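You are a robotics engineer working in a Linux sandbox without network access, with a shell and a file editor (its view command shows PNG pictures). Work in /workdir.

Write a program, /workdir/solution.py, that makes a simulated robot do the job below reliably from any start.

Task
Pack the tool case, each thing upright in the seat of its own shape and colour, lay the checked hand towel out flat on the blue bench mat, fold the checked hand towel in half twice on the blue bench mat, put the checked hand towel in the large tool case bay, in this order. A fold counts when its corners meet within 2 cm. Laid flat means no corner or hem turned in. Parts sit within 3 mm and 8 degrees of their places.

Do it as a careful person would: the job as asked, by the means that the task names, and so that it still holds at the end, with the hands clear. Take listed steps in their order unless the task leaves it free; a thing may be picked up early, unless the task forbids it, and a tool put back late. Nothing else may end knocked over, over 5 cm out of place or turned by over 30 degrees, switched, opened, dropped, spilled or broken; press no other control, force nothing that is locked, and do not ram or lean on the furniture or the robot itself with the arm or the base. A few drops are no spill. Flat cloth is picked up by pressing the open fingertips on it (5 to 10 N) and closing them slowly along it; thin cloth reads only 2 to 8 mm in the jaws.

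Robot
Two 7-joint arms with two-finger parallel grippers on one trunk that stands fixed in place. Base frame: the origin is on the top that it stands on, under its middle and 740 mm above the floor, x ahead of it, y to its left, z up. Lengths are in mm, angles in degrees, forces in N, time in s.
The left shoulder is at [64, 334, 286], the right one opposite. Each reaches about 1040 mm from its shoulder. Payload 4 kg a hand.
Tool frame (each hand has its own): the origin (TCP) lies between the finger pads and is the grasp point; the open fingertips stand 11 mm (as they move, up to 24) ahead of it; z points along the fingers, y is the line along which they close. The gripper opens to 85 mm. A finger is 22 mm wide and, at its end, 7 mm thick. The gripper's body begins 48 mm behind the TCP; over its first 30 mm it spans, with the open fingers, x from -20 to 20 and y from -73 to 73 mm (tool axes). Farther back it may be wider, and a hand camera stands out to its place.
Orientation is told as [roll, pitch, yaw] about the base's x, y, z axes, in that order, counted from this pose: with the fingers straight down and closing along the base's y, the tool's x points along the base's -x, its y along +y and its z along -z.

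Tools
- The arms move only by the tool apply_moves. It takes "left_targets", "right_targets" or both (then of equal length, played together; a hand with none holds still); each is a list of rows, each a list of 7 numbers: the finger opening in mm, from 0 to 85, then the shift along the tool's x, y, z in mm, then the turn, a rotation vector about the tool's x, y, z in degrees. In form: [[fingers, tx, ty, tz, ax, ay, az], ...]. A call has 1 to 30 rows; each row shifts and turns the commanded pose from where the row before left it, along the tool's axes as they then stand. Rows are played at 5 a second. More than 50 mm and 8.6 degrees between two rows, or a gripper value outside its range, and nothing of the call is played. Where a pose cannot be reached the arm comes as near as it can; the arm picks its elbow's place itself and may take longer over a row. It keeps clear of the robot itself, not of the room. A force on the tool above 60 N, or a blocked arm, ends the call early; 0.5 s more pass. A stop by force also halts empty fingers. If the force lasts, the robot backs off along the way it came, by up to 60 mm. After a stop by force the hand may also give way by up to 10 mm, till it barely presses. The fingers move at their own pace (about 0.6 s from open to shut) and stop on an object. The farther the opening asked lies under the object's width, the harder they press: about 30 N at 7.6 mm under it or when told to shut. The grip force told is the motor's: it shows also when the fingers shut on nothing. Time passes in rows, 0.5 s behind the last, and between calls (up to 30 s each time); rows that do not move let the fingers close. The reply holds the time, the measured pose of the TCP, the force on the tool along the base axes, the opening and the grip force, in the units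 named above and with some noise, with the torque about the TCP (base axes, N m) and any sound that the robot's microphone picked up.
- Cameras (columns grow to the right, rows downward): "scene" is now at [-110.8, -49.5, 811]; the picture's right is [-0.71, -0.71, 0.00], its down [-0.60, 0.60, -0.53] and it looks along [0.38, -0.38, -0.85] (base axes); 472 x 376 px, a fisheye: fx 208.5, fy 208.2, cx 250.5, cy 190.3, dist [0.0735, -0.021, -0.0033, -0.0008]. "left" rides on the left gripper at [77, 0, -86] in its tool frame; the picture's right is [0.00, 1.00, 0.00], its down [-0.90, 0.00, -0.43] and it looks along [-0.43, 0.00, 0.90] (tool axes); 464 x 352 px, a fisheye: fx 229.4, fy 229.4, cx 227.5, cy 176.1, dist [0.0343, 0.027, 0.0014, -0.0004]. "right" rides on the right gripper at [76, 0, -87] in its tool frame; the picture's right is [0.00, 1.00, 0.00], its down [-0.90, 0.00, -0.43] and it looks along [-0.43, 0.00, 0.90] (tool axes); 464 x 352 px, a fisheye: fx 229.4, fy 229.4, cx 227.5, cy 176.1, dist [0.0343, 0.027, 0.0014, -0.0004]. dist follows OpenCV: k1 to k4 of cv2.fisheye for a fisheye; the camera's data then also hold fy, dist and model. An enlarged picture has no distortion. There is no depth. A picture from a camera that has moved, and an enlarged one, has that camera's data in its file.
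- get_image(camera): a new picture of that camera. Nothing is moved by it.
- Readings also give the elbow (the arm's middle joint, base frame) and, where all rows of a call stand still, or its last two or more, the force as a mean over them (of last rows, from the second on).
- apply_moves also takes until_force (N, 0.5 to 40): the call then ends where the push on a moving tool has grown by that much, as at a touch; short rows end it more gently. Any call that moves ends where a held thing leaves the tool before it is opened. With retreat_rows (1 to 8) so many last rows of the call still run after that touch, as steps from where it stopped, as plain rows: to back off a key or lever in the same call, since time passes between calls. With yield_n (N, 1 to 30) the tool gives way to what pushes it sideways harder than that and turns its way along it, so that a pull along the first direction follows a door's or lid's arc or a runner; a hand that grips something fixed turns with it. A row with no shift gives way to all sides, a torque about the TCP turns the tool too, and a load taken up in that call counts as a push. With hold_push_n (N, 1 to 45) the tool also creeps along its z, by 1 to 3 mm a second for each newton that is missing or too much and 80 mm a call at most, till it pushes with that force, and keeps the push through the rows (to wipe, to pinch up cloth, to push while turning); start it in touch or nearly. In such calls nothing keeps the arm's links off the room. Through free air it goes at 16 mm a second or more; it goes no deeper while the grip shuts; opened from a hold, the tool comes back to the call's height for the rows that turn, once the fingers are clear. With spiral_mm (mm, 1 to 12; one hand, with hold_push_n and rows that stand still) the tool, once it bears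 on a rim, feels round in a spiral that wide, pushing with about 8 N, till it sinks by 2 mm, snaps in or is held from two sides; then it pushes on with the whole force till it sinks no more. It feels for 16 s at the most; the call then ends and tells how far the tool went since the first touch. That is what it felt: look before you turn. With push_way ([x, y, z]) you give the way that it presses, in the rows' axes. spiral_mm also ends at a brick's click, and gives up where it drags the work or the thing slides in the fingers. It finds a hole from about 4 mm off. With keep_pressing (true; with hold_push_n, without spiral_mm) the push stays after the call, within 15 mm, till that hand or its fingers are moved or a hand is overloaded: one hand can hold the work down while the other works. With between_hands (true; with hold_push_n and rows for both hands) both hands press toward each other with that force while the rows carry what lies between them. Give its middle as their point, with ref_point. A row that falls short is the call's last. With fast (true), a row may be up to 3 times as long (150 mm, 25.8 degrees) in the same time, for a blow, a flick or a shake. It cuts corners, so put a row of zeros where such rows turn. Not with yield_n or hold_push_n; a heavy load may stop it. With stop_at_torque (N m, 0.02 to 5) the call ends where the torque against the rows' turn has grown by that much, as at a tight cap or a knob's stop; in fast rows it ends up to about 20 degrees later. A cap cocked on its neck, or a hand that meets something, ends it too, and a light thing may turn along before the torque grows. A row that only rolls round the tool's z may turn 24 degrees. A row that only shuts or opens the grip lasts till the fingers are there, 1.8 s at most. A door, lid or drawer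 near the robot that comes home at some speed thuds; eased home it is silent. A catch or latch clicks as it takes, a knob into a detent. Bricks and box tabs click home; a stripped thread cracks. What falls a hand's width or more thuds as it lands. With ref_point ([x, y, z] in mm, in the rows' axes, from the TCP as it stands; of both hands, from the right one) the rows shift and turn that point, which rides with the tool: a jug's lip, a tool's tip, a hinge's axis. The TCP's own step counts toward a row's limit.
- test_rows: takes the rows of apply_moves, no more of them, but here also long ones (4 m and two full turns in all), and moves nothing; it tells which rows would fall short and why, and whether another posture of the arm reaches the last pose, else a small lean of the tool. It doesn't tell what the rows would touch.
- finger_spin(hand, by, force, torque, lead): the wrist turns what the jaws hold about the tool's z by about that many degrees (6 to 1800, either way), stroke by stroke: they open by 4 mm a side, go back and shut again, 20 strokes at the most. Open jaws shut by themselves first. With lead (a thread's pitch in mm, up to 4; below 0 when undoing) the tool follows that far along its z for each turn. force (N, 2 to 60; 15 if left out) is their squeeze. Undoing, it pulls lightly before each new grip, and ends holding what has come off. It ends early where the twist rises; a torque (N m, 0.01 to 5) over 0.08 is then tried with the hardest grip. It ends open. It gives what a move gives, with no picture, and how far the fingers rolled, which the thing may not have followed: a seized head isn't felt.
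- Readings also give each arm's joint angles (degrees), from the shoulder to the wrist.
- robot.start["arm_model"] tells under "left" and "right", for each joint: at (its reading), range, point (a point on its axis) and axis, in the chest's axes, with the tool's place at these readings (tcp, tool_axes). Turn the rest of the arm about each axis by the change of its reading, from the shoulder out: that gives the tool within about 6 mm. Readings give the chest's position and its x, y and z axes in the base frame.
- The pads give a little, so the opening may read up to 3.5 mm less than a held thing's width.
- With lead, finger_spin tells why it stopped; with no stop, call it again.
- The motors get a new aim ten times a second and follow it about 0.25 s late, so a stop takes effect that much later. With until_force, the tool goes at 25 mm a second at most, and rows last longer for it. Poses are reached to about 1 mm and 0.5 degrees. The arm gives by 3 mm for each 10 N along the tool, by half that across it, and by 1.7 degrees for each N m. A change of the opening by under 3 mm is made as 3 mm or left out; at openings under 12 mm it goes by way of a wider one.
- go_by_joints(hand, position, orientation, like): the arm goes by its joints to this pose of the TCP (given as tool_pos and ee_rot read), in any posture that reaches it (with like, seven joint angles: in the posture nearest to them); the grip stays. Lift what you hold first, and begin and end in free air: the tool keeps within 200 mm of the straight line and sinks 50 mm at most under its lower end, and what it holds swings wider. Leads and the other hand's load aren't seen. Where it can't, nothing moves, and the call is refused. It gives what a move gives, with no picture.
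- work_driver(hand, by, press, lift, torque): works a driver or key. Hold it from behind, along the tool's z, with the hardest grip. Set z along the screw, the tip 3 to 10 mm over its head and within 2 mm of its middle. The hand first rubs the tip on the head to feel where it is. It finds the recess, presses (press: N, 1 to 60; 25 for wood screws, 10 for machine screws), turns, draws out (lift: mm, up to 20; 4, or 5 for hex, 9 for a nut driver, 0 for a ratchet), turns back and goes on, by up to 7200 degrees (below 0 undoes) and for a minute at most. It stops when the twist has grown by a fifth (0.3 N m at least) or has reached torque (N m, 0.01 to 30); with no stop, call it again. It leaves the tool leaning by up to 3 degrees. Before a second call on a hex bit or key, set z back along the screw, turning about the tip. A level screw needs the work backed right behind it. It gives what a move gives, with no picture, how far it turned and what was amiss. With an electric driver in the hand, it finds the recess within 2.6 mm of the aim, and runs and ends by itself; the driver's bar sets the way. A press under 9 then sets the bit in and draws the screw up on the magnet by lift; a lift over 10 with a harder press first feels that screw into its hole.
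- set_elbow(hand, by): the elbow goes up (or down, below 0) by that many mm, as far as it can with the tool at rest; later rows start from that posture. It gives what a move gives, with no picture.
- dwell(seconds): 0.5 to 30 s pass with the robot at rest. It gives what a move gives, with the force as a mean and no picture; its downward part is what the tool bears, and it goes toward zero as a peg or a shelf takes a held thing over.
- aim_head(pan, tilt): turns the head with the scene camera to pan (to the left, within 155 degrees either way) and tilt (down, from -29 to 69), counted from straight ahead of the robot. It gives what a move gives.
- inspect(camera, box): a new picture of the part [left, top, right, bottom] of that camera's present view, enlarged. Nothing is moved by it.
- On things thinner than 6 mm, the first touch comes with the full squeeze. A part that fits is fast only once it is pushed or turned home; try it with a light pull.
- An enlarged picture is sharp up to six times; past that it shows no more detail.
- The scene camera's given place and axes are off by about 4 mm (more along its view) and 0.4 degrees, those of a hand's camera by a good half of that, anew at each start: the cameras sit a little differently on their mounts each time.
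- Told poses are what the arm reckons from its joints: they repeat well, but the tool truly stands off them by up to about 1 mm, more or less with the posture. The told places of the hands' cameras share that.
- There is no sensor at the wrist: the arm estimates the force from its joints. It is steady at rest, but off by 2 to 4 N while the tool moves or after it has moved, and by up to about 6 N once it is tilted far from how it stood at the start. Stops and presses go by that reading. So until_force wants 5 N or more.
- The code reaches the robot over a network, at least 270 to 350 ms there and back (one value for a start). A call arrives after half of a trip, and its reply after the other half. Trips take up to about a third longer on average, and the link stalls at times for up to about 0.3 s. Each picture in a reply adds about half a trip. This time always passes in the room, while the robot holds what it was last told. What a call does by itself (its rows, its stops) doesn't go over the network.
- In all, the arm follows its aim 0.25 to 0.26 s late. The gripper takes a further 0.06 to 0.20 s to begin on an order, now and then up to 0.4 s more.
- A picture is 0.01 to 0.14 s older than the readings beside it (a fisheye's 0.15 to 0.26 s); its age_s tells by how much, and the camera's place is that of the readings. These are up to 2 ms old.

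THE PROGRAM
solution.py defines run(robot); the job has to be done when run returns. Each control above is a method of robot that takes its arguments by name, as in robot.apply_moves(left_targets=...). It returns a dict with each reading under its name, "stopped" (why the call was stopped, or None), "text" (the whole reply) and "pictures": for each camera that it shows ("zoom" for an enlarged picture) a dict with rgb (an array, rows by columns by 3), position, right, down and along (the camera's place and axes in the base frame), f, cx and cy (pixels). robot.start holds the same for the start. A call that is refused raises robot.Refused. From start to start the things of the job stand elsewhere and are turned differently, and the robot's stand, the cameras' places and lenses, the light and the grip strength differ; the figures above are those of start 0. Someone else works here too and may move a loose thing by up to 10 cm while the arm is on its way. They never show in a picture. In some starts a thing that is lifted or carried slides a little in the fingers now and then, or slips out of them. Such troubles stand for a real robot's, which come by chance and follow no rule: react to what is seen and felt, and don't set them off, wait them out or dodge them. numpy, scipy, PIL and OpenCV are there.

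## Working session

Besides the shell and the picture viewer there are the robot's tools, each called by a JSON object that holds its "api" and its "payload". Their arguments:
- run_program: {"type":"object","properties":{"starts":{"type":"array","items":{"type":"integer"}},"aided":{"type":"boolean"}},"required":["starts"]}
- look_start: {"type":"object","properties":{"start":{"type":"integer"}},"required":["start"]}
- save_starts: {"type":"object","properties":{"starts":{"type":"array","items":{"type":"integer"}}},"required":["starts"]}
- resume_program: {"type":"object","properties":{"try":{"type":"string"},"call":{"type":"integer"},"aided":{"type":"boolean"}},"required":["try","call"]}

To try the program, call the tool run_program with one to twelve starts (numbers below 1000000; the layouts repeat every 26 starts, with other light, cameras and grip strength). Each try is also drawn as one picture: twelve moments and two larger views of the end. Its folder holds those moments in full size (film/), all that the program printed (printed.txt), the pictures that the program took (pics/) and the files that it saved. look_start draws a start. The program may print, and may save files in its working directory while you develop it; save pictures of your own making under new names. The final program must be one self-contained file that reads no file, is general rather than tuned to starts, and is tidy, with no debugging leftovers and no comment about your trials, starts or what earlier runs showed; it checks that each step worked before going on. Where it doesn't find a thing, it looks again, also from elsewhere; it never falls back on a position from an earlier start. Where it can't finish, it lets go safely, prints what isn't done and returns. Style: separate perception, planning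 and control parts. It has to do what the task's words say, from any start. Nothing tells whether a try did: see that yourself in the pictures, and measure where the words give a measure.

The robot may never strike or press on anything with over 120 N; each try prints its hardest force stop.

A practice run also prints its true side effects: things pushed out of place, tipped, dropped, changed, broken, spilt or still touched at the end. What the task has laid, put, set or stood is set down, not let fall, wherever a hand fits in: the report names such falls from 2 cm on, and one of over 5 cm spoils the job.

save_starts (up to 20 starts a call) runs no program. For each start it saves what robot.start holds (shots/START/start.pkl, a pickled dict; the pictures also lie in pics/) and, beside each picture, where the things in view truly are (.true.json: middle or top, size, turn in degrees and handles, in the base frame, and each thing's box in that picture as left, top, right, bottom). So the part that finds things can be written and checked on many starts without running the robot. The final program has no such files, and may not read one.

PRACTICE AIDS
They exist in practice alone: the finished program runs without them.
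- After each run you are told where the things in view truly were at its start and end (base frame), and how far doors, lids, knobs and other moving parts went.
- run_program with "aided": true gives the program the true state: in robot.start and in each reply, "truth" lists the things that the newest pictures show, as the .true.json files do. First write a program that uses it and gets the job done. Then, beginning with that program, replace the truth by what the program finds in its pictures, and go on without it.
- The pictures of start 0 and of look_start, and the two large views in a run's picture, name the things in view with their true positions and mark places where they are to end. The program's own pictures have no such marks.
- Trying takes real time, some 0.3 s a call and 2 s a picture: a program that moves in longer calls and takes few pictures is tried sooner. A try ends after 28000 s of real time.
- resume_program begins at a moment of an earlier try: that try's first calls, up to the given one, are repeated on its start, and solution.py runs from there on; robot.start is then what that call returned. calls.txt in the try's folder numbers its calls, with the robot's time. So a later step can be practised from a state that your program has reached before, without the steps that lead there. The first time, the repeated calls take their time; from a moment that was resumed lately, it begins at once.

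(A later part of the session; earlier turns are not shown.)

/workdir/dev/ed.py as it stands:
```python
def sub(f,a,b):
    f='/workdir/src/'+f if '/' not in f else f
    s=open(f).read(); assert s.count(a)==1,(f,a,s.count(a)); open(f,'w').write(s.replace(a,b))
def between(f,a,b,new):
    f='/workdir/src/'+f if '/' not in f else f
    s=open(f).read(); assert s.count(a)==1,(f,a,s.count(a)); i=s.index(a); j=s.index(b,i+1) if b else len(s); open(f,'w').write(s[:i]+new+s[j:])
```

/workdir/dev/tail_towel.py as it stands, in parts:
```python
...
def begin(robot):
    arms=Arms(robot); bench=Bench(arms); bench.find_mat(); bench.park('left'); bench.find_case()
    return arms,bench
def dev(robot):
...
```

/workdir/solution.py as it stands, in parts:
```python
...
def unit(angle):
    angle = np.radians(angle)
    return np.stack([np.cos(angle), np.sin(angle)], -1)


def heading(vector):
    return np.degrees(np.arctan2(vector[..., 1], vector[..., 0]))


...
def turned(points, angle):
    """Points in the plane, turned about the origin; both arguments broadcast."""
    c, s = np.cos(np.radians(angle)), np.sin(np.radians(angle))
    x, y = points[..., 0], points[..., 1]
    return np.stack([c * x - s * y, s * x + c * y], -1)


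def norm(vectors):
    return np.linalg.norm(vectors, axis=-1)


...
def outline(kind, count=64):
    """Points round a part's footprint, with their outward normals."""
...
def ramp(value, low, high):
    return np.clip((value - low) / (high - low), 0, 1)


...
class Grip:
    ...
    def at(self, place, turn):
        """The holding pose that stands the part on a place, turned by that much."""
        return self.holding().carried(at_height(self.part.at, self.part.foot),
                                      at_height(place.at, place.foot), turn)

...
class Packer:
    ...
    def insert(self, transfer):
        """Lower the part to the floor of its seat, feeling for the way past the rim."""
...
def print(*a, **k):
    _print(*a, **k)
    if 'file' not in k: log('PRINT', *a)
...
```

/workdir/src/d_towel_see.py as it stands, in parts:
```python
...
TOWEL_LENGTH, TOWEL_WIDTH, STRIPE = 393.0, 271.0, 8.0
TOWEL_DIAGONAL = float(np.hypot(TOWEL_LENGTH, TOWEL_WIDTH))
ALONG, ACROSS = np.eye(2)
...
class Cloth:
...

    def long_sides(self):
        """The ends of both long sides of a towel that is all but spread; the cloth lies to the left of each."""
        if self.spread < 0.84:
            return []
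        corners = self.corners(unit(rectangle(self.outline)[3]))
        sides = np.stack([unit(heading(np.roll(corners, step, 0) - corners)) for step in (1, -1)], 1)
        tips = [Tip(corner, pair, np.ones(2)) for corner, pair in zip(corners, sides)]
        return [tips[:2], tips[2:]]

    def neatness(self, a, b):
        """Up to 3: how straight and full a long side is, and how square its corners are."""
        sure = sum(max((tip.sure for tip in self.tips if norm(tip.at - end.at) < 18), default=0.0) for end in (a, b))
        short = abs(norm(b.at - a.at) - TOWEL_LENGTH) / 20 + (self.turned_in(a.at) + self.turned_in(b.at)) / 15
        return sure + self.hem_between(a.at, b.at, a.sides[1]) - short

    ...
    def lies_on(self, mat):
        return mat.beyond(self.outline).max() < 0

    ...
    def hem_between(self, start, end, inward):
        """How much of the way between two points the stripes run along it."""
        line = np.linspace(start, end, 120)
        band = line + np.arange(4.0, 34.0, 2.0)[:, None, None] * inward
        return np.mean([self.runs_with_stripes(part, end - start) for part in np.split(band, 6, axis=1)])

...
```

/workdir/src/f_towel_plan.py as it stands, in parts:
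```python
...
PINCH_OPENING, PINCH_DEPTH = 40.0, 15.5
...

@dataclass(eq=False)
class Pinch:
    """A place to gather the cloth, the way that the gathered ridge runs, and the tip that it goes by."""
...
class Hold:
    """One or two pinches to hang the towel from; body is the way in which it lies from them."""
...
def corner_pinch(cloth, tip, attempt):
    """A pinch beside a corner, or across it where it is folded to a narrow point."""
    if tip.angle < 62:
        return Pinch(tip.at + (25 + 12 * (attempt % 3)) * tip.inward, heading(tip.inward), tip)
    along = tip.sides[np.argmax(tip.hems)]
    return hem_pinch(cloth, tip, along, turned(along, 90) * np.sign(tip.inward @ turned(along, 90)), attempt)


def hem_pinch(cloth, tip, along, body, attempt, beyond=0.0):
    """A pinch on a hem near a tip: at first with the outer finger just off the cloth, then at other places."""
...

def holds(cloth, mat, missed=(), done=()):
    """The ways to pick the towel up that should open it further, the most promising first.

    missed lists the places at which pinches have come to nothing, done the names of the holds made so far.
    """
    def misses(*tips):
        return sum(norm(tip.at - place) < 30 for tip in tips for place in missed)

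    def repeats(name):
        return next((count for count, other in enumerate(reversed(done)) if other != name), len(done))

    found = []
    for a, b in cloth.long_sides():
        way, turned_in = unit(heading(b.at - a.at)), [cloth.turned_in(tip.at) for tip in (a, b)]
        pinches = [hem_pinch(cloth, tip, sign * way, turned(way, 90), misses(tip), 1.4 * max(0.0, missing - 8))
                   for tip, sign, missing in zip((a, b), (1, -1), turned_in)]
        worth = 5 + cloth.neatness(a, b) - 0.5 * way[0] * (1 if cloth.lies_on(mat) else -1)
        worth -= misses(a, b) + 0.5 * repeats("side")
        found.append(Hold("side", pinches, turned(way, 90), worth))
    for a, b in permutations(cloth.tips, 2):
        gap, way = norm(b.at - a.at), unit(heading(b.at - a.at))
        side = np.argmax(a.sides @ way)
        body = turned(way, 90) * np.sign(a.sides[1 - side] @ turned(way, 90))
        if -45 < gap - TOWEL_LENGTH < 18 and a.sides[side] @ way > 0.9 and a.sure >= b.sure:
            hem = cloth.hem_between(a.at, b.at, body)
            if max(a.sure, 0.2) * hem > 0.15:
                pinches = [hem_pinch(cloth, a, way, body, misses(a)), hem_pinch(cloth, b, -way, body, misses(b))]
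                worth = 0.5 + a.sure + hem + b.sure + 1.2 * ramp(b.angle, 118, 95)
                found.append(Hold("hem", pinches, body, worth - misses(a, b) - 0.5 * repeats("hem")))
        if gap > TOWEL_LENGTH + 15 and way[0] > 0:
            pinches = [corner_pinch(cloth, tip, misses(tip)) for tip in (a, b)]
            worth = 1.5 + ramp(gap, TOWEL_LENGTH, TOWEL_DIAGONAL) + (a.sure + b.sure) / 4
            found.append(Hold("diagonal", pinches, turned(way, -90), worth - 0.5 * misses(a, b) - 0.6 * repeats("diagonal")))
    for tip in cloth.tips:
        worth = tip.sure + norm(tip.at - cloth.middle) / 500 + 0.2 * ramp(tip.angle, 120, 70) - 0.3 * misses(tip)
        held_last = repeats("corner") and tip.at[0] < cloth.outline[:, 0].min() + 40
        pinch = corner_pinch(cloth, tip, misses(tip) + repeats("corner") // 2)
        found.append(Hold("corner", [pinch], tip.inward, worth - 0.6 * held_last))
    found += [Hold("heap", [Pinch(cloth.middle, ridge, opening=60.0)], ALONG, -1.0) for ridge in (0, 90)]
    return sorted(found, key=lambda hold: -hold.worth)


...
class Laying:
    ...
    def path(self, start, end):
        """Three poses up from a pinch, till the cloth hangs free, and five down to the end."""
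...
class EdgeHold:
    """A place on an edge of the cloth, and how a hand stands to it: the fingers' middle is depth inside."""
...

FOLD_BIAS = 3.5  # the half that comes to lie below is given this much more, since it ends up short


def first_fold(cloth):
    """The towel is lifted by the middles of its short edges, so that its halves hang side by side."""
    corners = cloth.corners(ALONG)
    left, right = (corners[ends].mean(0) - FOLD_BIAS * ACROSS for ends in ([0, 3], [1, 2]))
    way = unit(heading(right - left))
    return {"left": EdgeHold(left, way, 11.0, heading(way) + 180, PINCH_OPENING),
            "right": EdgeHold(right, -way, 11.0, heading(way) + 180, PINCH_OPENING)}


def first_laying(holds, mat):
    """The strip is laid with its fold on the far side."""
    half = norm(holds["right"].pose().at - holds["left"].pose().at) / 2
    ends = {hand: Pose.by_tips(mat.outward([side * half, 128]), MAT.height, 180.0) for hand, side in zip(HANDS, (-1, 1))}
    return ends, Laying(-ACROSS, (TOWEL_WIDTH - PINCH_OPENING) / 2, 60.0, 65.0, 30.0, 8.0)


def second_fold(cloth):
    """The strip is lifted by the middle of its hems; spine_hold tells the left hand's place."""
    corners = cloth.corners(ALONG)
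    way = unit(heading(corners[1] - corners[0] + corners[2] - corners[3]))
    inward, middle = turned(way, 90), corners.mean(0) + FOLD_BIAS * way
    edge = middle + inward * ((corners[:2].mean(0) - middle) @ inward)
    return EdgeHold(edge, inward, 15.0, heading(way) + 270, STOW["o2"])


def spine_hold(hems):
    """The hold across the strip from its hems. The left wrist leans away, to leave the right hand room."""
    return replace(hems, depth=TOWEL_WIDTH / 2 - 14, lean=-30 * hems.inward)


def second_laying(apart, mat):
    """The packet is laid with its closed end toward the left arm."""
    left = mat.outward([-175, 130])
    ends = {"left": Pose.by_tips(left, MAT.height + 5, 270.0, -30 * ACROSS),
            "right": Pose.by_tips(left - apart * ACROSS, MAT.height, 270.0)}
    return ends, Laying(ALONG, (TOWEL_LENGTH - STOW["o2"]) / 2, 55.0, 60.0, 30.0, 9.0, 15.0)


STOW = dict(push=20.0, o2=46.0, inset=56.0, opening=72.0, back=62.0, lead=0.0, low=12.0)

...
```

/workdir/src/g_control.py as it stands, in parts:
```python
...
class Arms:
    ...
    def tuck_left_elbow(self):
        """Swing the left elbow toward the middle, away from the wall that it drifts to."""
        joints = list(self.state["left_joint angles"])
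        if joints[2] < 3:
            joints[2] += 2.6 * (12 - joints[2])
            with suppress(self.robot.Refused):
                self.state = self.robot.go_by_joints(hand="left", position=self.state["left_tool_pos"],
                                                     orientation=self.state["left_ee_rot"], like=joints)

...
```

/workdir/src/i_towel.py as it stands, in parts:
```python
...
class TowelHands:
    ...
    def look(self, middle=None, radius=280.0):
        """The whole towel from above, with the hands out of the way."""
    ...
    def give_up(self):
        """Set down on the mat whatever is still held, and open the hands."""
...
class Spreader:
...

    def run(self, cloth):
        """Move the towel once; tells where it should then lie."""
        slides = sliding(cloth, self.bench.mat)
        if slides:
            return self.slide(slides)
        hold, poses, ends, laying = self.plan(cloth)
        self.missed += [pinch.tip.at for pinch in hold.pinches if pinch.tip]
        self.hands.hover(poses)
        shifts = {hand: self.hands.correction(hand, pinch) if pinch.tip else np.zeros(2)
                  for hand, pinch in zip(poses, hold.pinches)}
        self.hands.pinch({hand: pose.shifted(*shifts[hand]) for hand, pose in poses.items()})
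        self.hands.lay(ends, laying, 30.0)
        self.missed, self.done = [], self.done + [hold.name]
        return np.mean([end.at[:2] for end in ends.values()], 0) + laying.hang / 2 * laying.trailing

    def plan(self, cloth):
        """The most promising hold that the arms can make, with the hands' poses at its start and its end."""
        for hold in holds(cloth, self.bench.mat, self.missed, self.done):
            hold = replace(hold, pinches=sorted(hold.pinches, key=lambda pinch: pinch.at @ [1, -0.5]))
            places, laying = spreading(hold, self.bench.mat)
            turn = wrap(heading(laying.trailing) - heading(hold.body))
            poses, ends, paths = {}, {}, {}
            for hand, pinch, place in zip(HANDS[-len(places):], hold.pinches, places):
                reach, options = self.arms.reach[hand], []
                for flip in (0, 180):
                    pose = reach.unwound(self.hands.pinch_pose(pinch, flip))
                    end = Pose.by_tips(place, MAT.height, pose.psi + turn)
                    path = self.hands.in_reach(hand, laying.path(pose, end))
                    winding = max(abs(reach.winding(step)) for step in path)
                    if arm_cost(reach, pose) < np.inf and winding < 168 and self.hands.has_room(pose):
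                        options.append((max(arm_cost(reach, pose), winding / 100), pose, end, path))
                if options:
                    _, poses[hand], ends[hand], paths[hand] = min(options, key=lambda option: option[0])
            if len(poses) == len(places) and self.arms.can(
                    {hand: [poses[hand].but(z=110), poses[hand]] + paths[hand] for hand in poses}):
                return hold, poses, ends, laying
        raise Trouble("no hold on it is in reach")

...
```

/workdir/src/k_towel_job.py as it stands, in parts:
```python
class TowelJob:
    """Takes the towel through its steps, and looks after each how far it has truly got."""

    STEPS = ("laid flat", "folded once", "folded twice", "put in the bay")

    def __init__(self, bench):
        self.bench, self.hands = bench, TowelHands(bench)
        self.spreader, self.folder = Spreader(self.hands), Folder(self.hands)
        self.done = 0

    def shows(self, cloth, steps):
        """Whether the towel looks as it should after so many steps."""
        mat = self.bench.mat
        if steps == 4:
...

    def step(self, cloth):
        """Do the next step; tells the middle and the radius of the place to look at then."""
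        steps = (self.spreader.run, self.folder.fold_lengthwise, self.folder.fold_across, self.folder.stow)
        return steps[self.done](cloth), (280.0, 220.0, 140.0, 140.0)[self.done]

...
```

```bash
cd /workdir; cat dev/tail_towel.py dev/towel_trace.py dev/harness.py dev/last.sh dev/show.sh dev/folds.py dev/seq.py
```

```text
_sh=TowelJob.shows
def _shows(s,c,k):
    o=_sh(s,c,k); q=c.corners(ALONG)
    if o or k>1: corners_now(f'step{k} {o} sides {norm(np.roll(q,-1,0)-q).round().astype(int).tolist()}')
    elif c.spread>.85 and TRUTH: t=tr('checked hand towel'); log('NEARLY',np.round(t).astype(int).tolist(),norm(np.roll(q,-1,0)-q).round().astype(int).tolist(),[round(c.turned_in(x)) for x in q],TRUTH['checked hand towel']['lies_open'])
    return o
TowelJob.shows=_shows
def begin(robot):
    arms=Arms(robot); bench=Bench(arms); bench.find_mat(); bench.park('left'); bench.find_case()
    return arms,bench
def dev(robot):
    arms,bench=begin(robot); J=TowelJob(bench); n=[0]; st=J.step
    STOW.update(push=[20.,30.][START%2],o2=[40.,54.][START%4//2])
    def step(c):
        n[0]+=1
        if n[0]>12 and J.done==0: raise KeyError('enough')
        return st(c)
    J.step=step
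    try: J.run()
    except (Trouble,KeyError) as t: print(t)
    print(J.done,n[0])
SHOW_TOWEL[0]=True
trace('plan',lambda o:f"{o[0].name} worth {o[0].worth:.2f} "+' '.join(f"{p.at} s{p.tip.sure:.1f} dtrue {norm(tr('checked hand towel')[:,:2]-p.tip.at).min() if TRUTH else -1:.0f}" for p in o[0].pinches if p.tip)+f" body {o[0].body}",Spreader)
trace('look',lambda c:f"spread {c.spread:.2f} flat {c.lies_flat()} rect {np.hstack(rectangle(c.outline))}",TowelHands)
trace('correction',lambda s:s,TowelHands)
def resumed(robot):
    s0=pickle.load(open(f'/workdir/shots/{START%26}/start.pkl','rb'))
    robot.start=dict(robot.r.dwell(seconds=.5),arm_model=s0['arm_model'])
    arms=Arms(robot); arms.set_frame(-45.); bench=Bench(arms)
    for h in HANDS: arms.grip[h]=min(85.,arms.width(h)) if arms.state[h+'_gripper_force']<1.5 else 0.
    bench.mat=Placed(MAT,np.array([425.,44.5])); bench.case=Case(Placed(CASE,np.array([840.,15.6])),{KINDS[0]:Placed(KINDS[0],np.array([950.,0]))})
    return arms,bench
def corners_now(tag=''):
    if not TRUTH: return log('CORNERS',tag)
    c=tr('checked hand towel'); t=TRUTH['checked hand towel']; d=norm(c[:,None]-c[None]); d2=norm(c[:,None,:2]-c[None,:,:2]); near=d<70
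    log('CORNERS',tag,np.round(c).astype(int).tolist(),f"gap3 {d[near].max():.0f} gap2 {d2[near].max():.0f} open {t['lies_open']} top {t['top_z']}")
trace('sighted',lambda s:s.edge,TowelHands)
trace('slide',lambda s:'',Spreader)
def rel(tag):
    if TRUTH.get('checked hand towel'): log('AT',tag,np.round(tr('checked hand towel')).astype(int).tolist(),[(_A[0].width(h),round(_A[0].state[h+'_gripper_force'])) for h in HANDS])
def _after(name):
    f=getattr(TowelHands,name)
    def _w(s,*a,**k):
        try: return f(s,*a,**k)
        finally:
            g=sys._getframe(1); names=[]
            while g: names.append(g.f_code.co_name); g=g.f_back
            w=[n for n in names if n in('fold_lengthwise','fold_across','stow')]
            if w: rel(w[0][-6:]+' '+name)
    setattr(TowelHands,name,_w)
for _n in('pinch','gather','carry','release'): _after(_n)
def side_view(H,at,psi,r=110,z=10,h='right'):
    arms=H.arms
    p=arms.reach[h].unwound(Pose(at_height(at-150*unit(psi),95),psi,30*unit(psi),85))
    if arms.can({h:over(arms.pose(h),p)}): arms.go({h:over(arms.pose(h),p)}); arms.close_view(h,at,r,z)
def pairs(tag,body):
    """offset of the upper corner from the lower one: outward, sideways(+u or +v), dz"""
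    c=tr('checked hand towel'); d=norm(c[:,None]-c[None])+np.eye(4)*999; o=[]
    for i in np.argsort(c[:,0]):
        j=np.argmin(d[i])
        if (i,j) not in o and (j,i) not in o: o.append((i,j))
    log('PAIRS',tag,[(int(i),int(j),np.round(c[i]).astype(int).tolist(),np.round(c[j]-c[i]).astype(int).tolist()) for i,j in o],'top',TRUTH['checked hand towel']['top_z'])
def scene_snap(arms,at,r=130,z=10):
    if not hasattr(arms,'sv'): arms.sv=arms._view(arms.robot.get_image(camera='scene')['pictures']['scene'],'scene')
    px=arms.sv.pixels(at_height(at+r*unit(np.arange(0,360,45.)),z)); c=px.mean(0); s=max(np.ptp(px,axis=0).max(),60)/2
    arms.robot.inspect(camera='scene',box=[int(x) for x in (*(c-s),*(c+s))])
def pat(H,spots,psi,o=70,f=8):
    arms=H.arms
    P={h:arms.reach[h].eased(arms.reach[h].unwound(Pose(at_height(a,MAT.height+tip_reach(o)+6),psi,grip=o)),12) for h,a in spots.items()}
    arms.go({h:[p.shifted(z=35)] for h,p in P.items()})
    arms.move({h:[p.shifted(z=-4)] for h,p in P.items()},8.,until_force=f)
    arms.go({h:[p.shifted(z=35)] for h,p in P.items()})
def profile(H,at):
    arms=H.arms; p=arms.reach['left'].unwound(Pose(at_height(at-[55,0],110),0.,30*ALONG,85))
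    if arms.can({'left':[p]}): arms.go({'left':[p]}); arms.close_view('left',at,75,10)


# ---------------------------------------------------------------- dev harness
import os, pickle, time, traceback, sys
np.set_printoptions(precision=1, suppress=True, linewidth=220)
cv2.setNumThreads(1)
START = int(os.getcwd().split('start')[-1]) if 'start' in os.getcwd() else 0
_LOG = open('log.txt', 'w'); _T0 = time.time(); _A = [None]; _N = [0]; TRUTH = {}
def log(*a):
    A = _A[0]
    print(f"[{A.state['clock'] if A else 0:.0f}|{time.time()-_T0:.0f}|c{_N[0]}]", *a, file=_LOG, flush=True)
_print = print
def print(*a, **k):
    _print(*a, **k)
    if 'file' not in k: log('PRINT', *a)
def _caller():
    f = sys._getframe(2); names = []
    while f and len(names) < 3:
        if f.f_code.co_name not in ('go', 'move', '_move', 'run', '<lambda>', '_w', 'dev'): names.append(f.f_code.co_name)
        f = f.f_back
    return '<'.join(names[:2])
class Spy:
    def __init__(s, r): s.r = r; s.start = r.start; s.Refused = r.Refused; s.last = None; s.note(r.start)
    def note(s, o):
        for t in o.get('truth', None) or []: TRUTH[t['name']] = t
        s.last = o
    def __getattr__(s, n):
        f = getattr(s.r, n)
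        def g(**k):
            _N[0] += 1
            o = f(**k); s.note(o); return o
        return g
_init = Arms.__init__
def _i(s, r): _init(s, r); _A[0] = s
Arms.__init__ = _i
_mv = Arms.move
def _move(s, paths, step=45.0, **o):
    ok = _mv(s, paths, step, **o)
    extra = [l for l in s.state['text'].split('\n') if l and not l.startswith(('clock', 'left_', 'right_', 'chest', 'head', 'left joints', 'right joints', 'truth'))]
    log(_caller(), *[f"{h[0]} {s.pose(h).vector()} e{(s.pose(h).vector()-paths[h][-1].vector())[:4]} w{s.width(h)} gf{s.state[h+'_gripper_force']} F{s.force(h)} j{np.round(s.state[h+'_joint angles']).astype(int).tolist()} el{(np.array(s.state[h+'_elbow'])@s.frame)[1]:.0f}" for h in paths], (s.state['stopped'] or '')[:90], *[e[:150] for e in extra if not e.startswith('stopped')])
    return ok
Arms.move = _move
_re = Arms.raise_elbow
def _r(s, h):
    a = s.state[h+'_joint angles']; _re(s, h); b = s.state[h+'_joint angles']
    if a is not b: log('elbow', h, np.round(a), np.round(b), s.pose(h).vector())
Arms.raise_elbow = _r
_te = Arms.tuck_left_elbow
def _t(s):
    a = s.state['left_joint angles']; _te(s); b = s.state['left_joint angles']
    if a is not b: log('elbow tuck', np.round(a), np.round(b), s.pose('left').vector())
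Arms.tuck_left_elbow = _t
_can = Arms.can
def _c(s, paths):
    ok = _can(s, paths)
    if not ok: log('cannot', _caller(), [p.vector().round().astype(int).tolist() for h in paths for p in paths[h][:3]], s.robot.last['text'][:260].replace('\n', ' '))
    return ok
Arms.can = _c
def tr(name):
    t = TRUTH.get(name)
    if not t: return None
    F = _A[0].frame
    if 'own_corners' in t: return np.array(t['own_corners']) @ F
    return np.r_[np.array(t['centre']) @ F, t['yaw'] - heading(F[:2, 0]) + (90 if name == 'fuse carton' else 0), t['tilt']]
os.makedirs('views', exist_ok=True)
def _wrapview(name):
    f = getattr(Arms, name)
    def _w(s, *a, **k):
        v = f(s, *a, **k); who = _caller(); fresh = {t['name']: t for t in s.robot.last.get('truth', None) or []}
        pickle.dump(dict(picture=v.picture, position=v.position, axes=v.axes, solids=v.in_the_way, truth=fresh, frame=s.frame, who=who, args=a, pose={h: s.pose(h).vector() for h in HANDS}), open(f'views/{_N[0]:04d}.pkl', 'wb'))
        t = fresh.get('checked hand towel')
        log('view', who, a[0], *([np.round(tr(t['name'])).astype(int).tolist(), 'open', t['lies_open'], 'top', t['top_z']] if t and SHOW_TOWEL[0] else []))
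        return v
    setattr(Arms, name, _w)
SHOW_TOWEL = [False]
_wrapview('wide_view'); _wrapview('close_view')
def _show(p):
    if not isinstance(p, Placed): return p
    t = tr(p.kind.name) if p.kind.name != 'bench mat' else None
    return f"{p.kind.name} {p.at} yaw {p.yaw:.1f} foot {p.foot:.1f} s{p.score:.2f}" + (f" TRUE {t} err {p.at-t[:2]} {wrap(p.yaw-t[3],180):.1f}" if t is not None else '')
def trace(name, show=_show, owner=None):
    f = getattr(owner, name) if owner else globals()[name]
    def _w(*a, **k):
        o = f(*a, **k)
        if o is not None and (owner or sys._getframe(1).f_code.co_name not in ('find_part', 'find_seats', '<dictcomp>', 'find_case') or name == 'mount_error'): log(' ', name, show(o))
        return o
    if owner: setattr(owner, name, _w)
    else: globals()[name] = _w
for _n in ('find_part', 'fit_thing', 'fit_seat', 'find_large'): trace(_n)
trace('find_seats', lambda o: [(k.name.split()[1], p.at.round(1).tolist(), round(p.score, 2)) for k, p in o.items()])
trace('mount_error', lambda o: (o[0].round(2).tolist(), [(k.name.split()[1], p.round(1).tolist()) for k, p in o[1].items()]))
trace('plan', lambda t: f"{t.grip.part.kind.name} grip {t.grip.pose.vector()} -> {t.pose().vector()} cost {t.grip.cost:.1f}/{t.cost:.1f} seated {t.seated}", Packer)
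_run = globals().get('run')
def run(robot):
    try: (globals().get('dev') or _run)(Spy(robot))
    except BaseException:
        log(traceback.format_exc()); _print(traceback.format_exc()[-130:])
    log('end, cpu', time.process_time())
RUN = int(os.path.basename(os.getcwd())[:3]) if 'start' in os.getcwd() else 0
#!/bin/bash
# last.sh n [size] [cols]: key lines and last n zooms of the newest run
cd /workdir; r=$(ls runs | tail -1); echo $r; grep -E "CORNERS| W | AT |Error|Trouble|NOTE|held|stopped" runs/$r/log.txt | sed -E 's/^\[[0-9|]*\|c[0-9]+\] //; s/CORNERS //; s/, /,/g; s/ open.*top/ top/' | cut -c1-${W:-170}
python3 dev/mont.py ${3:-$1} ${2:-300} $(ls runs/$r/pics/*zoom.png | tail -$1)
#!/bin/bash
# show.sh RUN n : key log lines and the last n zoom pictures
cd /workdir; grep -E "CORNERS|PAIRS| gap|PINCH|Trouble|Error|reach|  look|NOTE" runs/$1/log.txt | cut -c1-200
python3 dev/mont.py 4 ${3:-380} $(ls runs/$1/pics/*zoom.png | tail -$2)
import sys,glob,re,numpy as np
J=lambda x:str(x).replace(' ','')
for d in sorted(glob.glob(f'/workdir/runs/{sys.argv[1]}_*'),key=lambda d:int(d.split('start')[1])):
    last=None; at=[]; s=d.split('start')[1]
    for l in open(d+'/log.txt'):
        c=re.search(r'\|c(\d+)\]',l); c=c[1] if c else ''
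        if m:=re.search(r' AT (\w+) (\w+) (\[\[.*\]\]) (.*)',l): at.append((m[1],m[2],np.array(eval(m[3])),eval(m[4])))
        elif m:=re.search(r'CORNERS step(\d) (\w)\w+ sides (\[.*?\]) (\[\[.*\]\]) gap3 (\d+) gap2 (\d+) open (\S+) top (\S+)',l):
            if last==c: continue
            last=c; q=np.array(eval(m[4])); k=m[1]; D=np.linalg.norm(q[:,None]-q[None],axis=2)
            if k=='1': print(s,'c'+c,'flat',J(m[3]),m[7],'top',m[8][:-2])
            elif at:
                w=[a for a in at if a[1]=='carry']; w=[x[0] for x in w[-1][3]] if w else ''
                if k=='2':
                    f=at[0][2]; o=np.lexsort((f[:,1]>f[:,1].mean(),f[:,0]>f[:,0].mean())); p=q[o]
                    print(s,'c'+c,' F1',m[2],J(m[3]),'w',J(w),'top',J(p[0]),J(p[2]),'bottom-top',J(p[1]-p[0]),J(p[3]-p[2]),'gap',m[5],'z',m[8][:-2])
                else:
                    if k=='3':
                        f=at[0][2]; order=np.lexsort((q[:,2],)); left=f[:,0]<f[:,0].mean()
                        g=[a[2] for a in at if a[1] in('gather','carry')]; mv=np.abs(g[2][:,0]-g[1][:,0]) if len(g)>2 else np.zeros(4)
                        outer=np.array([i in TOP for i in range(4)]); o=[np.flatnonzero((left==a)&(outer==b))[0] for a,b in((0,1),(0,0),(1,0),(1,1))]
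                    p=q[o]
                    print(s,'c'+c,'  F2' if k=='3' else '  BAY',m[2],J(m[3]),'w',J(w),*(['gathered',mv[o[0]]+mv[o[3]],mv[o[1]]+mv[o[2]]] if k=='3' else []),'top',J(p[0]),'next',*[J(x-p[0]) for x in p[1:]],'GAP',round(D.max()),'z',m[8][:-2])
                if k=='2': TOP=(o[0],o[2])
            at=[]
        elif 'PRINT towel, to be' in l and 'laid flat' not in l: print(s,'c'+c,'!',l.split('to be')[1].strip()[:110]); at=[]
import sys,glob,re
for d in sorted(glob.glob(f'/workdir/runs/{sys.argv[1]}_*'),key=lambda d:int(d.split('start')[1])):
    o=[]
    for l in open(d+'/log.txt'):
        if m:=re.search(r'look spread (\S+) flat (\w+)',l): o.append(m[1][1:]+('F' if m[2]=='True' else ''))
        elif m:=re.search(r'  plan (\w)',l): o.append({'c':'c','d':'D','l':'L','h':'L','s':'R'}.get(m[1],m[1]))
        elif m:=re.search(r'CORNERS step(\d) (\w)\w+ sides (\[.*?\]).*gap3 (\d+) gap2 (\d+)',l): o.append(f"<{m[1]}{'+' if m[2]=='T' else '-'}"+(f" {m[4]}/{m[5]}>" if m[1]>'1' else '>'))
        elif '  slide' in l: o.append('S')
        elif 'Error' in l or 'PRINT the' in l: o.append('!!'+l.strip()[-60:])
        elif 'PRINT towel' in l: o.append('!'+l.split(': ')[-1].strip()[:14].replace(' ','_'))
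    print(d.split('start')[1]+':',' '.join(o))
```

```bash
cd /workdir; for s in 3 4 8 10; do echo s$s; grep -E "AT (stow|across)|CORNERS step[34]" runs/105_start$s/log.txt | sed -E 's/^\[[0-9|]*\|c[0-9]+\] //; s/CORNERS //; s/, /,/g' | tail -7 | cut -c1-150; done; cat dev/cv.py | head -30
```

```text
s3
AT across release [[426,55,4],[432,58,4],[433,45,5],[426,48,8]] [(34.4,0),(33.9,0)]
step3 True sides [205,148,203,136] [[426,55,4],[432,58,4],[433,45,5],[426,48,8]] gap3 13 gap2 13 open 0.27 top 25.0
AT stow gather [[426,55,4],[432,58,4],[433,45,4],[424,48,7]] [(34.4,0),(11.2,23)]
AT stow carry [[705,-161,44],[706,-162,47],[706,-183,41],[708,-183,50]] [(34.4,0),(7.2,20)]
AT stow carry [[701,-58,6],[701,-62,7],[695,-69,6],[700,-61,10]] [(34.4,0),(7.7,22)]
AT stow release [[701,-58,6],[701,-62,7],[695,-69,6],[700,-61,10]] [(34.4,0),(33.6,0)]
step4 True sides [132,198,136,189] [[701,-58,6],[701,-62,7],[695,-69,6],[700,-61,10]] gap3 13 gap2 13 open 0.25 top 26.0
s4
AT across release [[424,47,4],[430,54,4],[433,50,9],[418,44,5]] [(33.7,0),(34.3,0)]
step3 True sides [204,144,202,135] [[424,47,4],[430,54,4],[433,50,9],[418,44,5]] gap3 17 gap2 16 open 0.27 top 29.0
AT stow gather [[421,47,4],[428,54,4],[431,50,10],[416,43,6]] [(33.7,0),(8.2,11)]
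AT stow carry [[700,-177,36],[705,-177,43],[712,-204,34],[716,-204,51]] [(33.7,0),(6.1,6)]
AT stow carry [[693,-76,6],[696,-73,8],[696,-76,13],[694,-57,10]] [(33.7,0),(6.1,5)]
AT stow release [[693,-76,6],[695,-73,8],[696,-76,13],[694,-59,10]] [(33.7,0),(34.0,0)]
step4 True sides [130,189,134,192] [[693,-76,6],[695,-73,8],[696,-76,13],[694,-59,10]] gap3 17 gap2 17 open 0.25 top 34.0
s8
AT across release [[424,52,5],[425,64,6],[428,49,15],[429,53,19]] [(34.4,0),(34.0,0)]
step3 True sides [201,140,201,138] [[424,52,5],[425,64,6],[428,49,15],[429,53,19]] gap3 18 gap2 16 open 0.26 top 22.0
AT stow gather [[425,53,5],[426,64,6],[429,49,17],[424,51,19]] [(34.4,0),(11.1,20)]
AT stow carry [[708,-174,40],[711,-174,47],[717,-203,42],[716,-206,45]] [(34.4,0),(7.0,11)]
AT stow carry [[702,-62,6],[708,-63,8],[692,-65,6],[694,-61,8]] [(34.4,0),(8.5,13)]
AT stow release [[703,-61,6],[708,-63,8],[692,-66,6],[693,-61,8]] [(34.4,0),(34.4,0)]
step4 True sides [128,195,132,174] [[703,-61,6],[708,-63,8],[692,-66,6],[693,-61,8]] gap3 17 gap2 16 open 0.25 top 28.0
s10
AT across release [[425,56,4],[433,64,4],[433,48,7],[421,43,4]] [(33.6,0),(33.9,0)]
step3 True sides [207,152,198,136] [[425,56,4],[433,64,4],[433,48,7],[421,43,4]] gap3 24 gap2 24 open 0.27 top 23.0
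AT stow gather [[421,55,4],[429,63,4],[429,48,7],[418,43,4]] [(33.6,0),(14.7,27)]
AT stow carry [[706,-173,34],[709,-175,36],[710,-190,32],[702,-200,50]] [(33.6,0),(7.0,7)]
AT stow carry [[697,-79,6],[700,-77,9],[697,-77,14],[692,-59,8]] [(33.6,0),(6.7,5)]
AT stow release [[697,-79,6],[700,-79,9],[697,-77,14],[691,-60,7]] [(33.6,0),(33.9,0)]
step4 True sides [135,194,127,197] [[697,-79,6],[700,-79,9],[697,-77,14],[691,-60,7]] gap3 21 gap2 21 open 0.26 top 36.0
# cv.py cols size run start:call ... : the look at this call, plain
from tw import *
ims=[]
for a in sys.argv[4:]:
    s,c=a.split(':'); d=LV(f'/workdir/runs/{sys.argv[3]}_start{s}/views/{int(c):04d}.pkl'); _,mid,rad=d['args'][:3]
    c=Cloth.find(d['view'],mid,2*rad+80,MATP); c.tips=[]; ims.append(draw(c,TR(d,'checked hand towel'),a))
mont(ims,'/workdir/view/a.png',int(sys.argv[1]),int(sys.argv[2]))
```

```bash
cd /workdir; sed -i "s/^J=lambda x:.*/J=lambda x:str(x.tolist() if hasattr(x,'tolist') else x).replace(' ','')/" dev/folds.py; python3 dev/folds.py 105 | grep -E "F2|BAY"; for s in 3 8; do grep -E "AT (across)" runs/105_start$s/log.txt | sed -E 's/^\[[0-9|]*\|c[0-9]+\] //; s/CORNERS //; s/, /,/g' | tail -8 | cut -c1-150; done
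```

```text
2 c172   F2 F [198,167,209,135] w [4.0,4.0] gathered 37 29 top [411,32,9] next [2,0,-1] [35,52,-5] [11,17,-5] GAP 63 z 20
3 c200   F2 T [205,148,203,136] w [4.0,5.1] gathered 40 29 top [426,48,8] next [7,-3,-3] [6,10,-4] [0,7,-4] GAP 13 z 25
3 c217   BAY T [132,198,136,189] w [34.4,7.7] top [700,-61,10] next [-5,-8,-4] [1,-1,-3] [1,3,-4] GAP 13 z 26
4 c261   F2 T [204,144,202,135] w [3.7,4.4] gathered 30 25 top [418,44,5] next [15,6,4] [12,10,-1] [6,3,-1] GAP 17 z 29
4 c278   BAY T [130,189,134,192] w [33.7,6.1] top [694,-59,10] next [2,-17,3] [1,-14,-2] [-1,-17,-4] GAP 17 z 34
6 c231   F2 F [215,149,196,136] w [3.9,10.8] gathered 32 28 top [423,64,6] next [22,38,20] [4,53,-2] [9,0,-2] GAP 53 z 33
7 c193   F2 F [205,163,203,135] w [2.7,4.4] gathered 39 32 top [412,33,4] next [19,11,1] [20,34,0] [11,22,1] GAP 39 z 29
8 c174   F2 T [201,140,201,138] w [4.4,4.8] gathered 27 26 top [429,53,19] next [-1,-4,-4] [-4,11,-13] [-5,-1,-14] GAP 18 z 22
8 c191   BAY T [128,195,132,174] w [34.4,8.5] top [693,-61,8] next [-1,-5,-2] [15,-2,0] [10,0,-2] GAP 16 z 28
10 c255   F2 T [207,152,198,136] w [3.8,6.4] gathered 39 30 top [421,43,4] next [12,5,3] [12,21,0] [4,13,0] GAP 24 z 23
10 c272   BAY T [135,194,127,197] w [33.6,6.7] top [691,-60,7] next [6,-17,7] [9,-19,2] [6,-19,-1] GAP 21 z 36
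AT across gather [[235,88,13],[237,88,11],[621,70,4],[620,72,6]] [(4.8,5),(54.7,2)]
AT across carry [[234,90,12],[236,90,11],[620,77,4],[619,79,6]] [(4.0,2),(54.7,1)]
AT across gather [[250,73,9],[250,75,8],[605,66,4],[595,65,6]] [(4.0,4),(6.4,14)]
AT across carry [[262,71,10],[261,73,9],[598,63,5],[585,60,5]] [(4.0,3),(5.1,23)]
AT across carry [[487,66,8],[487,71,4],[514,60,6],[509,56,15]] [(4.0,4),(5.1,23)]
AT across carry [[474,63,4],[483,67,4],[487,55,4],[486,53,5]] [(4.0,4),(5.1,23)]
AT across carry [[426,55,4],[431,58,4],[433,45,5],[425,49,8]] [(4.0,4),(5.1,23)]
AT across release [[426,55,4],[432,58,4],[433,45,5],[426,48,8]] [(34.4,0),(33.9,0)]
AT across gather [[230,74,15],[231,76,14],[619,64,4],[619,65,5]] [(5.9,9),(40.7,0)]
AT across carry [[231,82,15],[231,84,14],[617,73,4],[618,75,5]] [(4.8,5),(40.7,1)]
AT across gather [[245,75,14],[245,76,13],[605,69,4],[605,70,6]] [(4.8,6),(6.3,10)]
AT across carry [[256,71,14],[256,72,13],[594,65,4],[593,65,6]] [(4.8,6),(4.4,22)]
AT across carry [[500,53,22],[495,58,22],[516,46,20],[554,58,26]] [(4.4,5),(4.4,23)]
AT across carry [[463,54,4],[466,67,5],[473,51,5],[477,54,4]] [(4.4,5),(4.4,23)]
AT across carry [[424,52,4],[425,64,6],[429,49,16],[429,53,19]] [(4.4,5),(4.8,23)]
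AT across release [[424,52,5],[425,64,6],[428,49,15],[429,53,19]] [(34.4,0),(34.0,0)]
```

```bash
cd /workdir; cp -r src old_src_105; cat > /tmp/e.py <<'EOF'
import sys; sys.path.insert(0,'dev')
from ed import *
f='src/f_towel_plan.py'
between(f,'def holds(cloth','@dataclass(eq=False)\nclass Laying','''def holds(cloth, mat, missed=(), done=()):
    """The ways to pick the towel up that should open it further, the most promising first.

    missed lists the places at which pinches have come to nothing, done the names of the holds made so far.
    A hold that has been made lately is worth less, and is made at another place.
    """
    def misses(*tips):
        return sum(norm(tip.at - place) < 30 for tip in tips for place in missed)

    def lately(name):
        return list(done[-6:]).count(name)

    def repeats(name):
        return next((count for count, other in enumerate(reversed(done)) if other != name), len(done))

    found = []
    for a, b in cloth.long_sides(0.80):
        way, turned_in = unit(heading(b.at - a.at)), [cloth.turned_in(tip.at) for tip in (a, b)]
        name = "near side" if way[0] > 0 else "far side"
        pinches = [hem_pinch(cloth, tip, sign * way, turned(way, 90), misses(tip) + lately(name) // 2,
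                             1.4 * max(0.0, missing - 8)) for tip, sign, missing in zip((a, b), (1, -1), turned_in)]
        worth = 5 + cloth.neatness(a, b) - 0.5 * way[0] * (1 if cloth.lies_on(mat) else -1)
        worth -= misses(a, b) + 2.5 * repeats(name) + 1.5 * lately(name)
        found.append(Hold(name, pinches, turned(way, 90), worth))
    for a, b in permutations(cloth.tips, 2):
        gap, way = norm(b.at - a.at), unit(heading(b.at - a.at))
        side = np.argmax(a.sides @ way)
        body = turned(way, 90) * np.sign(a.sides[1 - side] @ turned(way, 90))
        if -45 < gap - TOWEL_LENGTH < 18 and a.sides[side] @ way > 0.9 and a.sure >= b.sure:
            hem = cloth.hem_between(a.at, b.at, body)
            if max(a.sure, 0.2) * hem > 0.15:
                pinches = [hem_pinch(cloth, tip, sign * way, body, misses(tip) + lately("hem") // 2)
                           for tip, sign in ((a, 1), (b, -1))]
                worth = 0.5 + a.sure + hem + b.sure + 1.2 * ramp(b.angle, 118, 95)
                found.append(Hold("hem", pinches, body, worth - misses(a, b) - 0.3 * (repeats("hem") + lately("hem"))))
        if gap > TOWEL_LENGTH + 15 and way[0] > 0:
            pinches = [corner_pinch(cloth, tip, misses(tip) + lately("diagonal") // 2) for tip in (a, b)]
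            worth = 1.5 + ramp(gap, TOWEL_LENGTH, TOWEL_DIAGONAL) + (a.sure + b.sure) / 4
            worth -= 0.5 * misses(a, b) + 0.3 * (repeats("diagonal") + lately("diagonal"))
            found.append(Hold("diagonal", pinches, turned(way, -90), worth))
    for tip in cloth.tips:
        worth = tip.sure + norm(tip.at - cloth.middle) / 500 + 0.2 * ramp(tip.angle, 120, 70) - 0.3 * misses(tip)
        held_last = repeats("corner") and tip.at[0] < cloth.outline[:, 0].min() + 40
        pinch = corner_pinch(cloth, tip, misses(tip) + repeats("corner") // 2)
        found.append(Hold("corner", [pinch], tip.inward, worth - 0.6 * held_last))
    found += [Hold("heap", [Pinch(cloth.middle, ridge, opening=60.0)], ALONG, -1.0) for ridge in (0, 90)]
    return sorted(found, key=lambda hold: -hold.worth)


def peelings(cloth, loose):
    """Holds on the top layer alone of a towel that is folded amiss; loose tells the ways to its free corners."""
    corners = [cloth.outline[np.argmax(cloth.outline @ way)] for way in loose]
    body = -unit(heading(np.sum(loose, 0)))
    return [Hold("peel", [Pinch(corner - inset * np.array(way), 0.0) for corner, way in zip(corners, loose)], body, 9.0)
            for inset in (28.0, 45.0)]


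''')
sub(f,'for a, b in cloth.long_sides():\n        yaw','for a, b in cloth.long_sides(0.84):\n        yaw')
sub(f,'''FOLD_BIAS = 3.5  # the half that comes to lie below is given this much more, since it ends up short
''','''FOLD_BIAS = 3.5  # the half that comes to lie below is given this much more, since it ends up short
HEMS_BIAS, SPINE_BIAS = -1.5, 2.0  # likewise at the two ends of the second fold
''')
sub(f,'EdgeHold(left, way, 11.0,','EdgeHold(left, way, 13.0,')
sub(f,'EdgeHold(right, -way, 11.0,','EdgeHold(right, -way, 12.0,')
sub(f,'[side * half, 128]','[side * half, 118]')
sub(f,'corners.mean(0) + FOLD_BIAS * way','corners.mean(0) + HEMS_BIAS * way')
sub(f,'heading(way) + 270, STOW["o2"])','heading(way) + 270, PINCH_OPENING)')
sub(f,'''    return replace(hems, depth=TOWEL_WIDTH / 2 - 14, lean=-30 * hems.inward)''','''    edge = hems.edge + (SPINE_BIAS - HEMS_BIAS) * turned(hems.inward, -90)
    return replace(hems, edge=edge, depth=TOWEL_WIDTH / 2 - 14, lean=-30 * hems.inward)''')
sub(f,'(TOWEL_LENGTH - STOW["o2"]) / 2, 55.0, 60.0, 30.0, 9.0, 15.0)','(TOWEL_LENGTH - PINCH_OPENING) / 2, 55.0, 60.0, 30.0, 9.0, 28.0)')
sub(f,'push=20.0, o2=46.0,','push=24.0,')
f='src/d_towel_see.py'
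sub(f,'def long_sides(self):','def long_sides(self, least_spread):')
sub(f,'if self.spread < 0.84:','if self.spread < least_spread:')
f='src/g_control.py'
sub(f,'''        if joints[2] < 3:
            joints[2] += 2.6 * (12 - joints[2])''','''        if joints[2] < 14:
            joints[2] += 2.6 * (20 - joints[2])''')
f='src/i_towel.py'
sub(f,'''    def run(self, cloth):
        """Move the towel once; tells where it should then lie."""''','''    def run(self, cloth, loose=()):
        """Move the towel once; tells where it should then lie. If it is folded, loose tells the ways to its corners."""''')
sub(f,'hold, poses, ends, laying = self.plan(cloth)','''choices = holds(cloth, self.bench.mat, self.missed, self.done)
        hold, poses, ends, laying = self.plan((peelings(cloth, loose) if loose else []) + choices)''')
sub(f,'def plan(self, cloth):','def plan(self, choices):')
sub(f,'for hold in holds(cloth, self.bench.mat, self.missed, self.done):','for hold in choices:')
f='src/k_towel_job.py'
between(f,'    def step(self, cloth):','ZZZ','') if False else None
s=open(f).read()
s=s[:s.index('    def step(self, cloth):')]+'''    def step(self, cloth, amiss):
        """Do the next step, or undo the one that went amiss; tells the middle and the radius of the place to look at then."""
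        if self.done == 0:
            return self.spreader.run(cloth, self.LOOSE_CORNERS.get(amiss, ())), 280.0
        self.spreader.done = []
        fold, radius = ((self.folder.fold_lengthwise, 220.0), (self.folder.fold_across, 140.0),
                        (self.folder.stow, 140.0))[self.done - 1]
        return fold(cloth), radius

    def run(self):
        place, hoped = (), 1
        for _ in range(60):
            cloth = self.hands.look(*place)
            self.done = next((steps for steps in (hoped, self.done, 1) if steps and self.shows(cloth, steps)), 0)
            if self.done == len(self.STEPS):
                return
            try:
                place, hoped = self.step(cloth, hoped), self.done + 1
            except Trouble as trouble:
                print(f"towel, to be {self.STEPS[self.done]}: {trouble}")
                self.hands.give_up()
                place, hoped = (cloth.middle, 240.0), 1
'''
s=s.replace('''"put in the bay")
''','''"put in the bay")
    LOOSE_CORNERS = {2: ((-1, -1), (1, -1)), 3: ((1, -1),), 4: ((-1, -1),)}
''')
open(f,'w').write(s)
f='dev/tail_towel.py'
between(f,'def dev(robot):','SHOW_TOWEL[0]=True','''def dev(robot):
    arms,bench=begin(robot); J=TowelJob(bench); n=[0]; st=J.step; sh=J.shows; cycles=[0]
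    VARIANT()
    def step(c,a):
        n[0]+=1
        if n[0]>LIMIT and J.done==0: raise KeyError('enough')
        return st(c,a)
    def shows(c,k):
        o=sh(c,k)
        if k==4 and o:
            cycles[0]+=1
            if n[0]<AGAIN: return False
        return o
    J.step=step; J.shows=shows
    try: J.run()
    except (Trouble,KeyError) as t: print(t)
    print(J.done,n[0],cycles[0])
LIMIT,AGAIN=20,13
def VARIANT(): pass
''')
EOF
python3 /tmp/e.py; cat dev/ed.py dev/build.sh; grep -n "long_sides\|holds(" -r dev/*.py | head; dev/build.sh dev/tail_towel.py; python3 -c "import ast;ast.parse(open('solution.py').read())"
```

```text
def sub(f,a,b):
    f='/workdir/src/'+f if '/' not in f else f
    s=open(f).read(); assert s.count(a)==1,(f,a,s.count(a)); open(f,'w').write(s.replace(a,b))
def between(f,a,b,new):
    f='/workdir/src/'+f if '/' not in f else f
    s=open(f).read(); assert s.count(a)==1,(f,a,s.count(a)); i=s.index(a); j=s.index(b,i+1) if b else len(s); open(f,'w').write(s[:i]+new+s[j:])
#!/bin/bash
# build.sh [tail file]: dev build; build.sh final: clean build
cd /workdir
if [ "$1" = final ]; then cat src/*.py > solution.py; else cat src/*.py dev/harness.py dev/towel_trace.py $1 > solution.py; fi
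python3 -m py_compile solution.py
dev/tv.py:14:        h=holds(c,MATP)[:1]Traceback (most recent call last):
  File "/tmp/e.py", line 123, in <module>
    between(f,'def dev(robot):','SHOW_TOWEL[0]=True','''def dev(robot):
    ~~~~~~~^^^^^^^^^^^^^^^^^^^^^^^^^^^^^^^^^^^^^^^^^^^^^^^^^^^^^^^^^^^^
        arms,bench=begin(robot); J=TowelJob(bench); n=[0]; st=J.step; sh=J.shows; cycles=[0]
        ^^^^^^^^^^^^^^^^^^^^^^^^^^^^^^^^^^^^^^^^^^^^^^^^^^^^^^^^^^^^^^^^^^^^^^^^^^^^^^^^^^^^
    ...<16 lines>...
    def VARIANT(): pass
    ^^^^^^^^^^^^^^^^^^^
    ''')
    ^^^^
  File "/workdir/dev/ed.py", line 6, in between
    s=open(f).read(); assert s.count(a)==1,(f,a,s.count(a)); i=s.index(a); j=s.index(b,i+1) if b else len(s); open(f,'w').write(s[:i]+new+s[j:])
                                                                             ~~~~~~~^^^^^^^
ValueError: substring not found
```

```bash
cd /workdir; cat > /tmp/e.py <<'EOF'
import sys; sys.path.insert(0,'dev')
from ed import *
f='dev/tail_towel.py'
between(f,'def dev(robot):',None,'''def dev(robot):
    arms,bench=begin(robot); J=TowelJob(bench); n=[0]; st=J.step; sh=J.shows; cycles=[0]
    VARIANT()
    def step(c,a):
        n[0]+=1
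        if n[0]>LIMIT and J.done==0: raise KeyError('enough')
        return st(c,a)
    def shows(c,k):
        o=sh(c,k)
        if k==4 and o:
            cycles[0]+=1
            if n[0]<AGAIN: return False
        return o
    J.step=step; J.shows=shows
    try: J.run()
    except (Trouble,KeyError) as t: print(t)
    print(J.done,n[0],cycles[0])
LIMIT,AGAIN=20,13
def VARIANT(): pass
''')
sub('dev/seq.py',"'s':'R'}","'n':'N','f':'R','p':'P'}")
EOF
python3 /tmp/e.py; dev/build.sh dev/tail_towel.py; cat dev/tail_towel.py | head -12
```

```text
_sh=TowelJob.shows
def _shows(s,c,k):
    o=_sh(s,c,k); q=c.corners(ALONG)
    if o or k>1: corners_now(f'step{k} {o} sides {norm(np.roll(q,-1,0)-q).round().astype(int).tolist()}')
    elif c.spread>.85 and TRUTH: t=tr('checked hand towel'); log('NEARLY',np.round(t).astype(int).tolist(),norm(np.roll(q,-1,0)-q).round().astype(int).tolist(),[round(c.turned_in(x)) for x in q],TRUTH['checked hand towel']['lies_open'])
    return o
TowelJob.shows=_shows
def begin(robot):
    arms=Arms(robot); bench=Bench(arms); bench.find_mat(); bench.park('left'); bench.find_case()
    return arms,bench
def dev(robot):
    arms,bench=begin(robot); J=TowelJob(bench); n=[0]; st=J.step; sh=J.shows; cycles=[0]
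```

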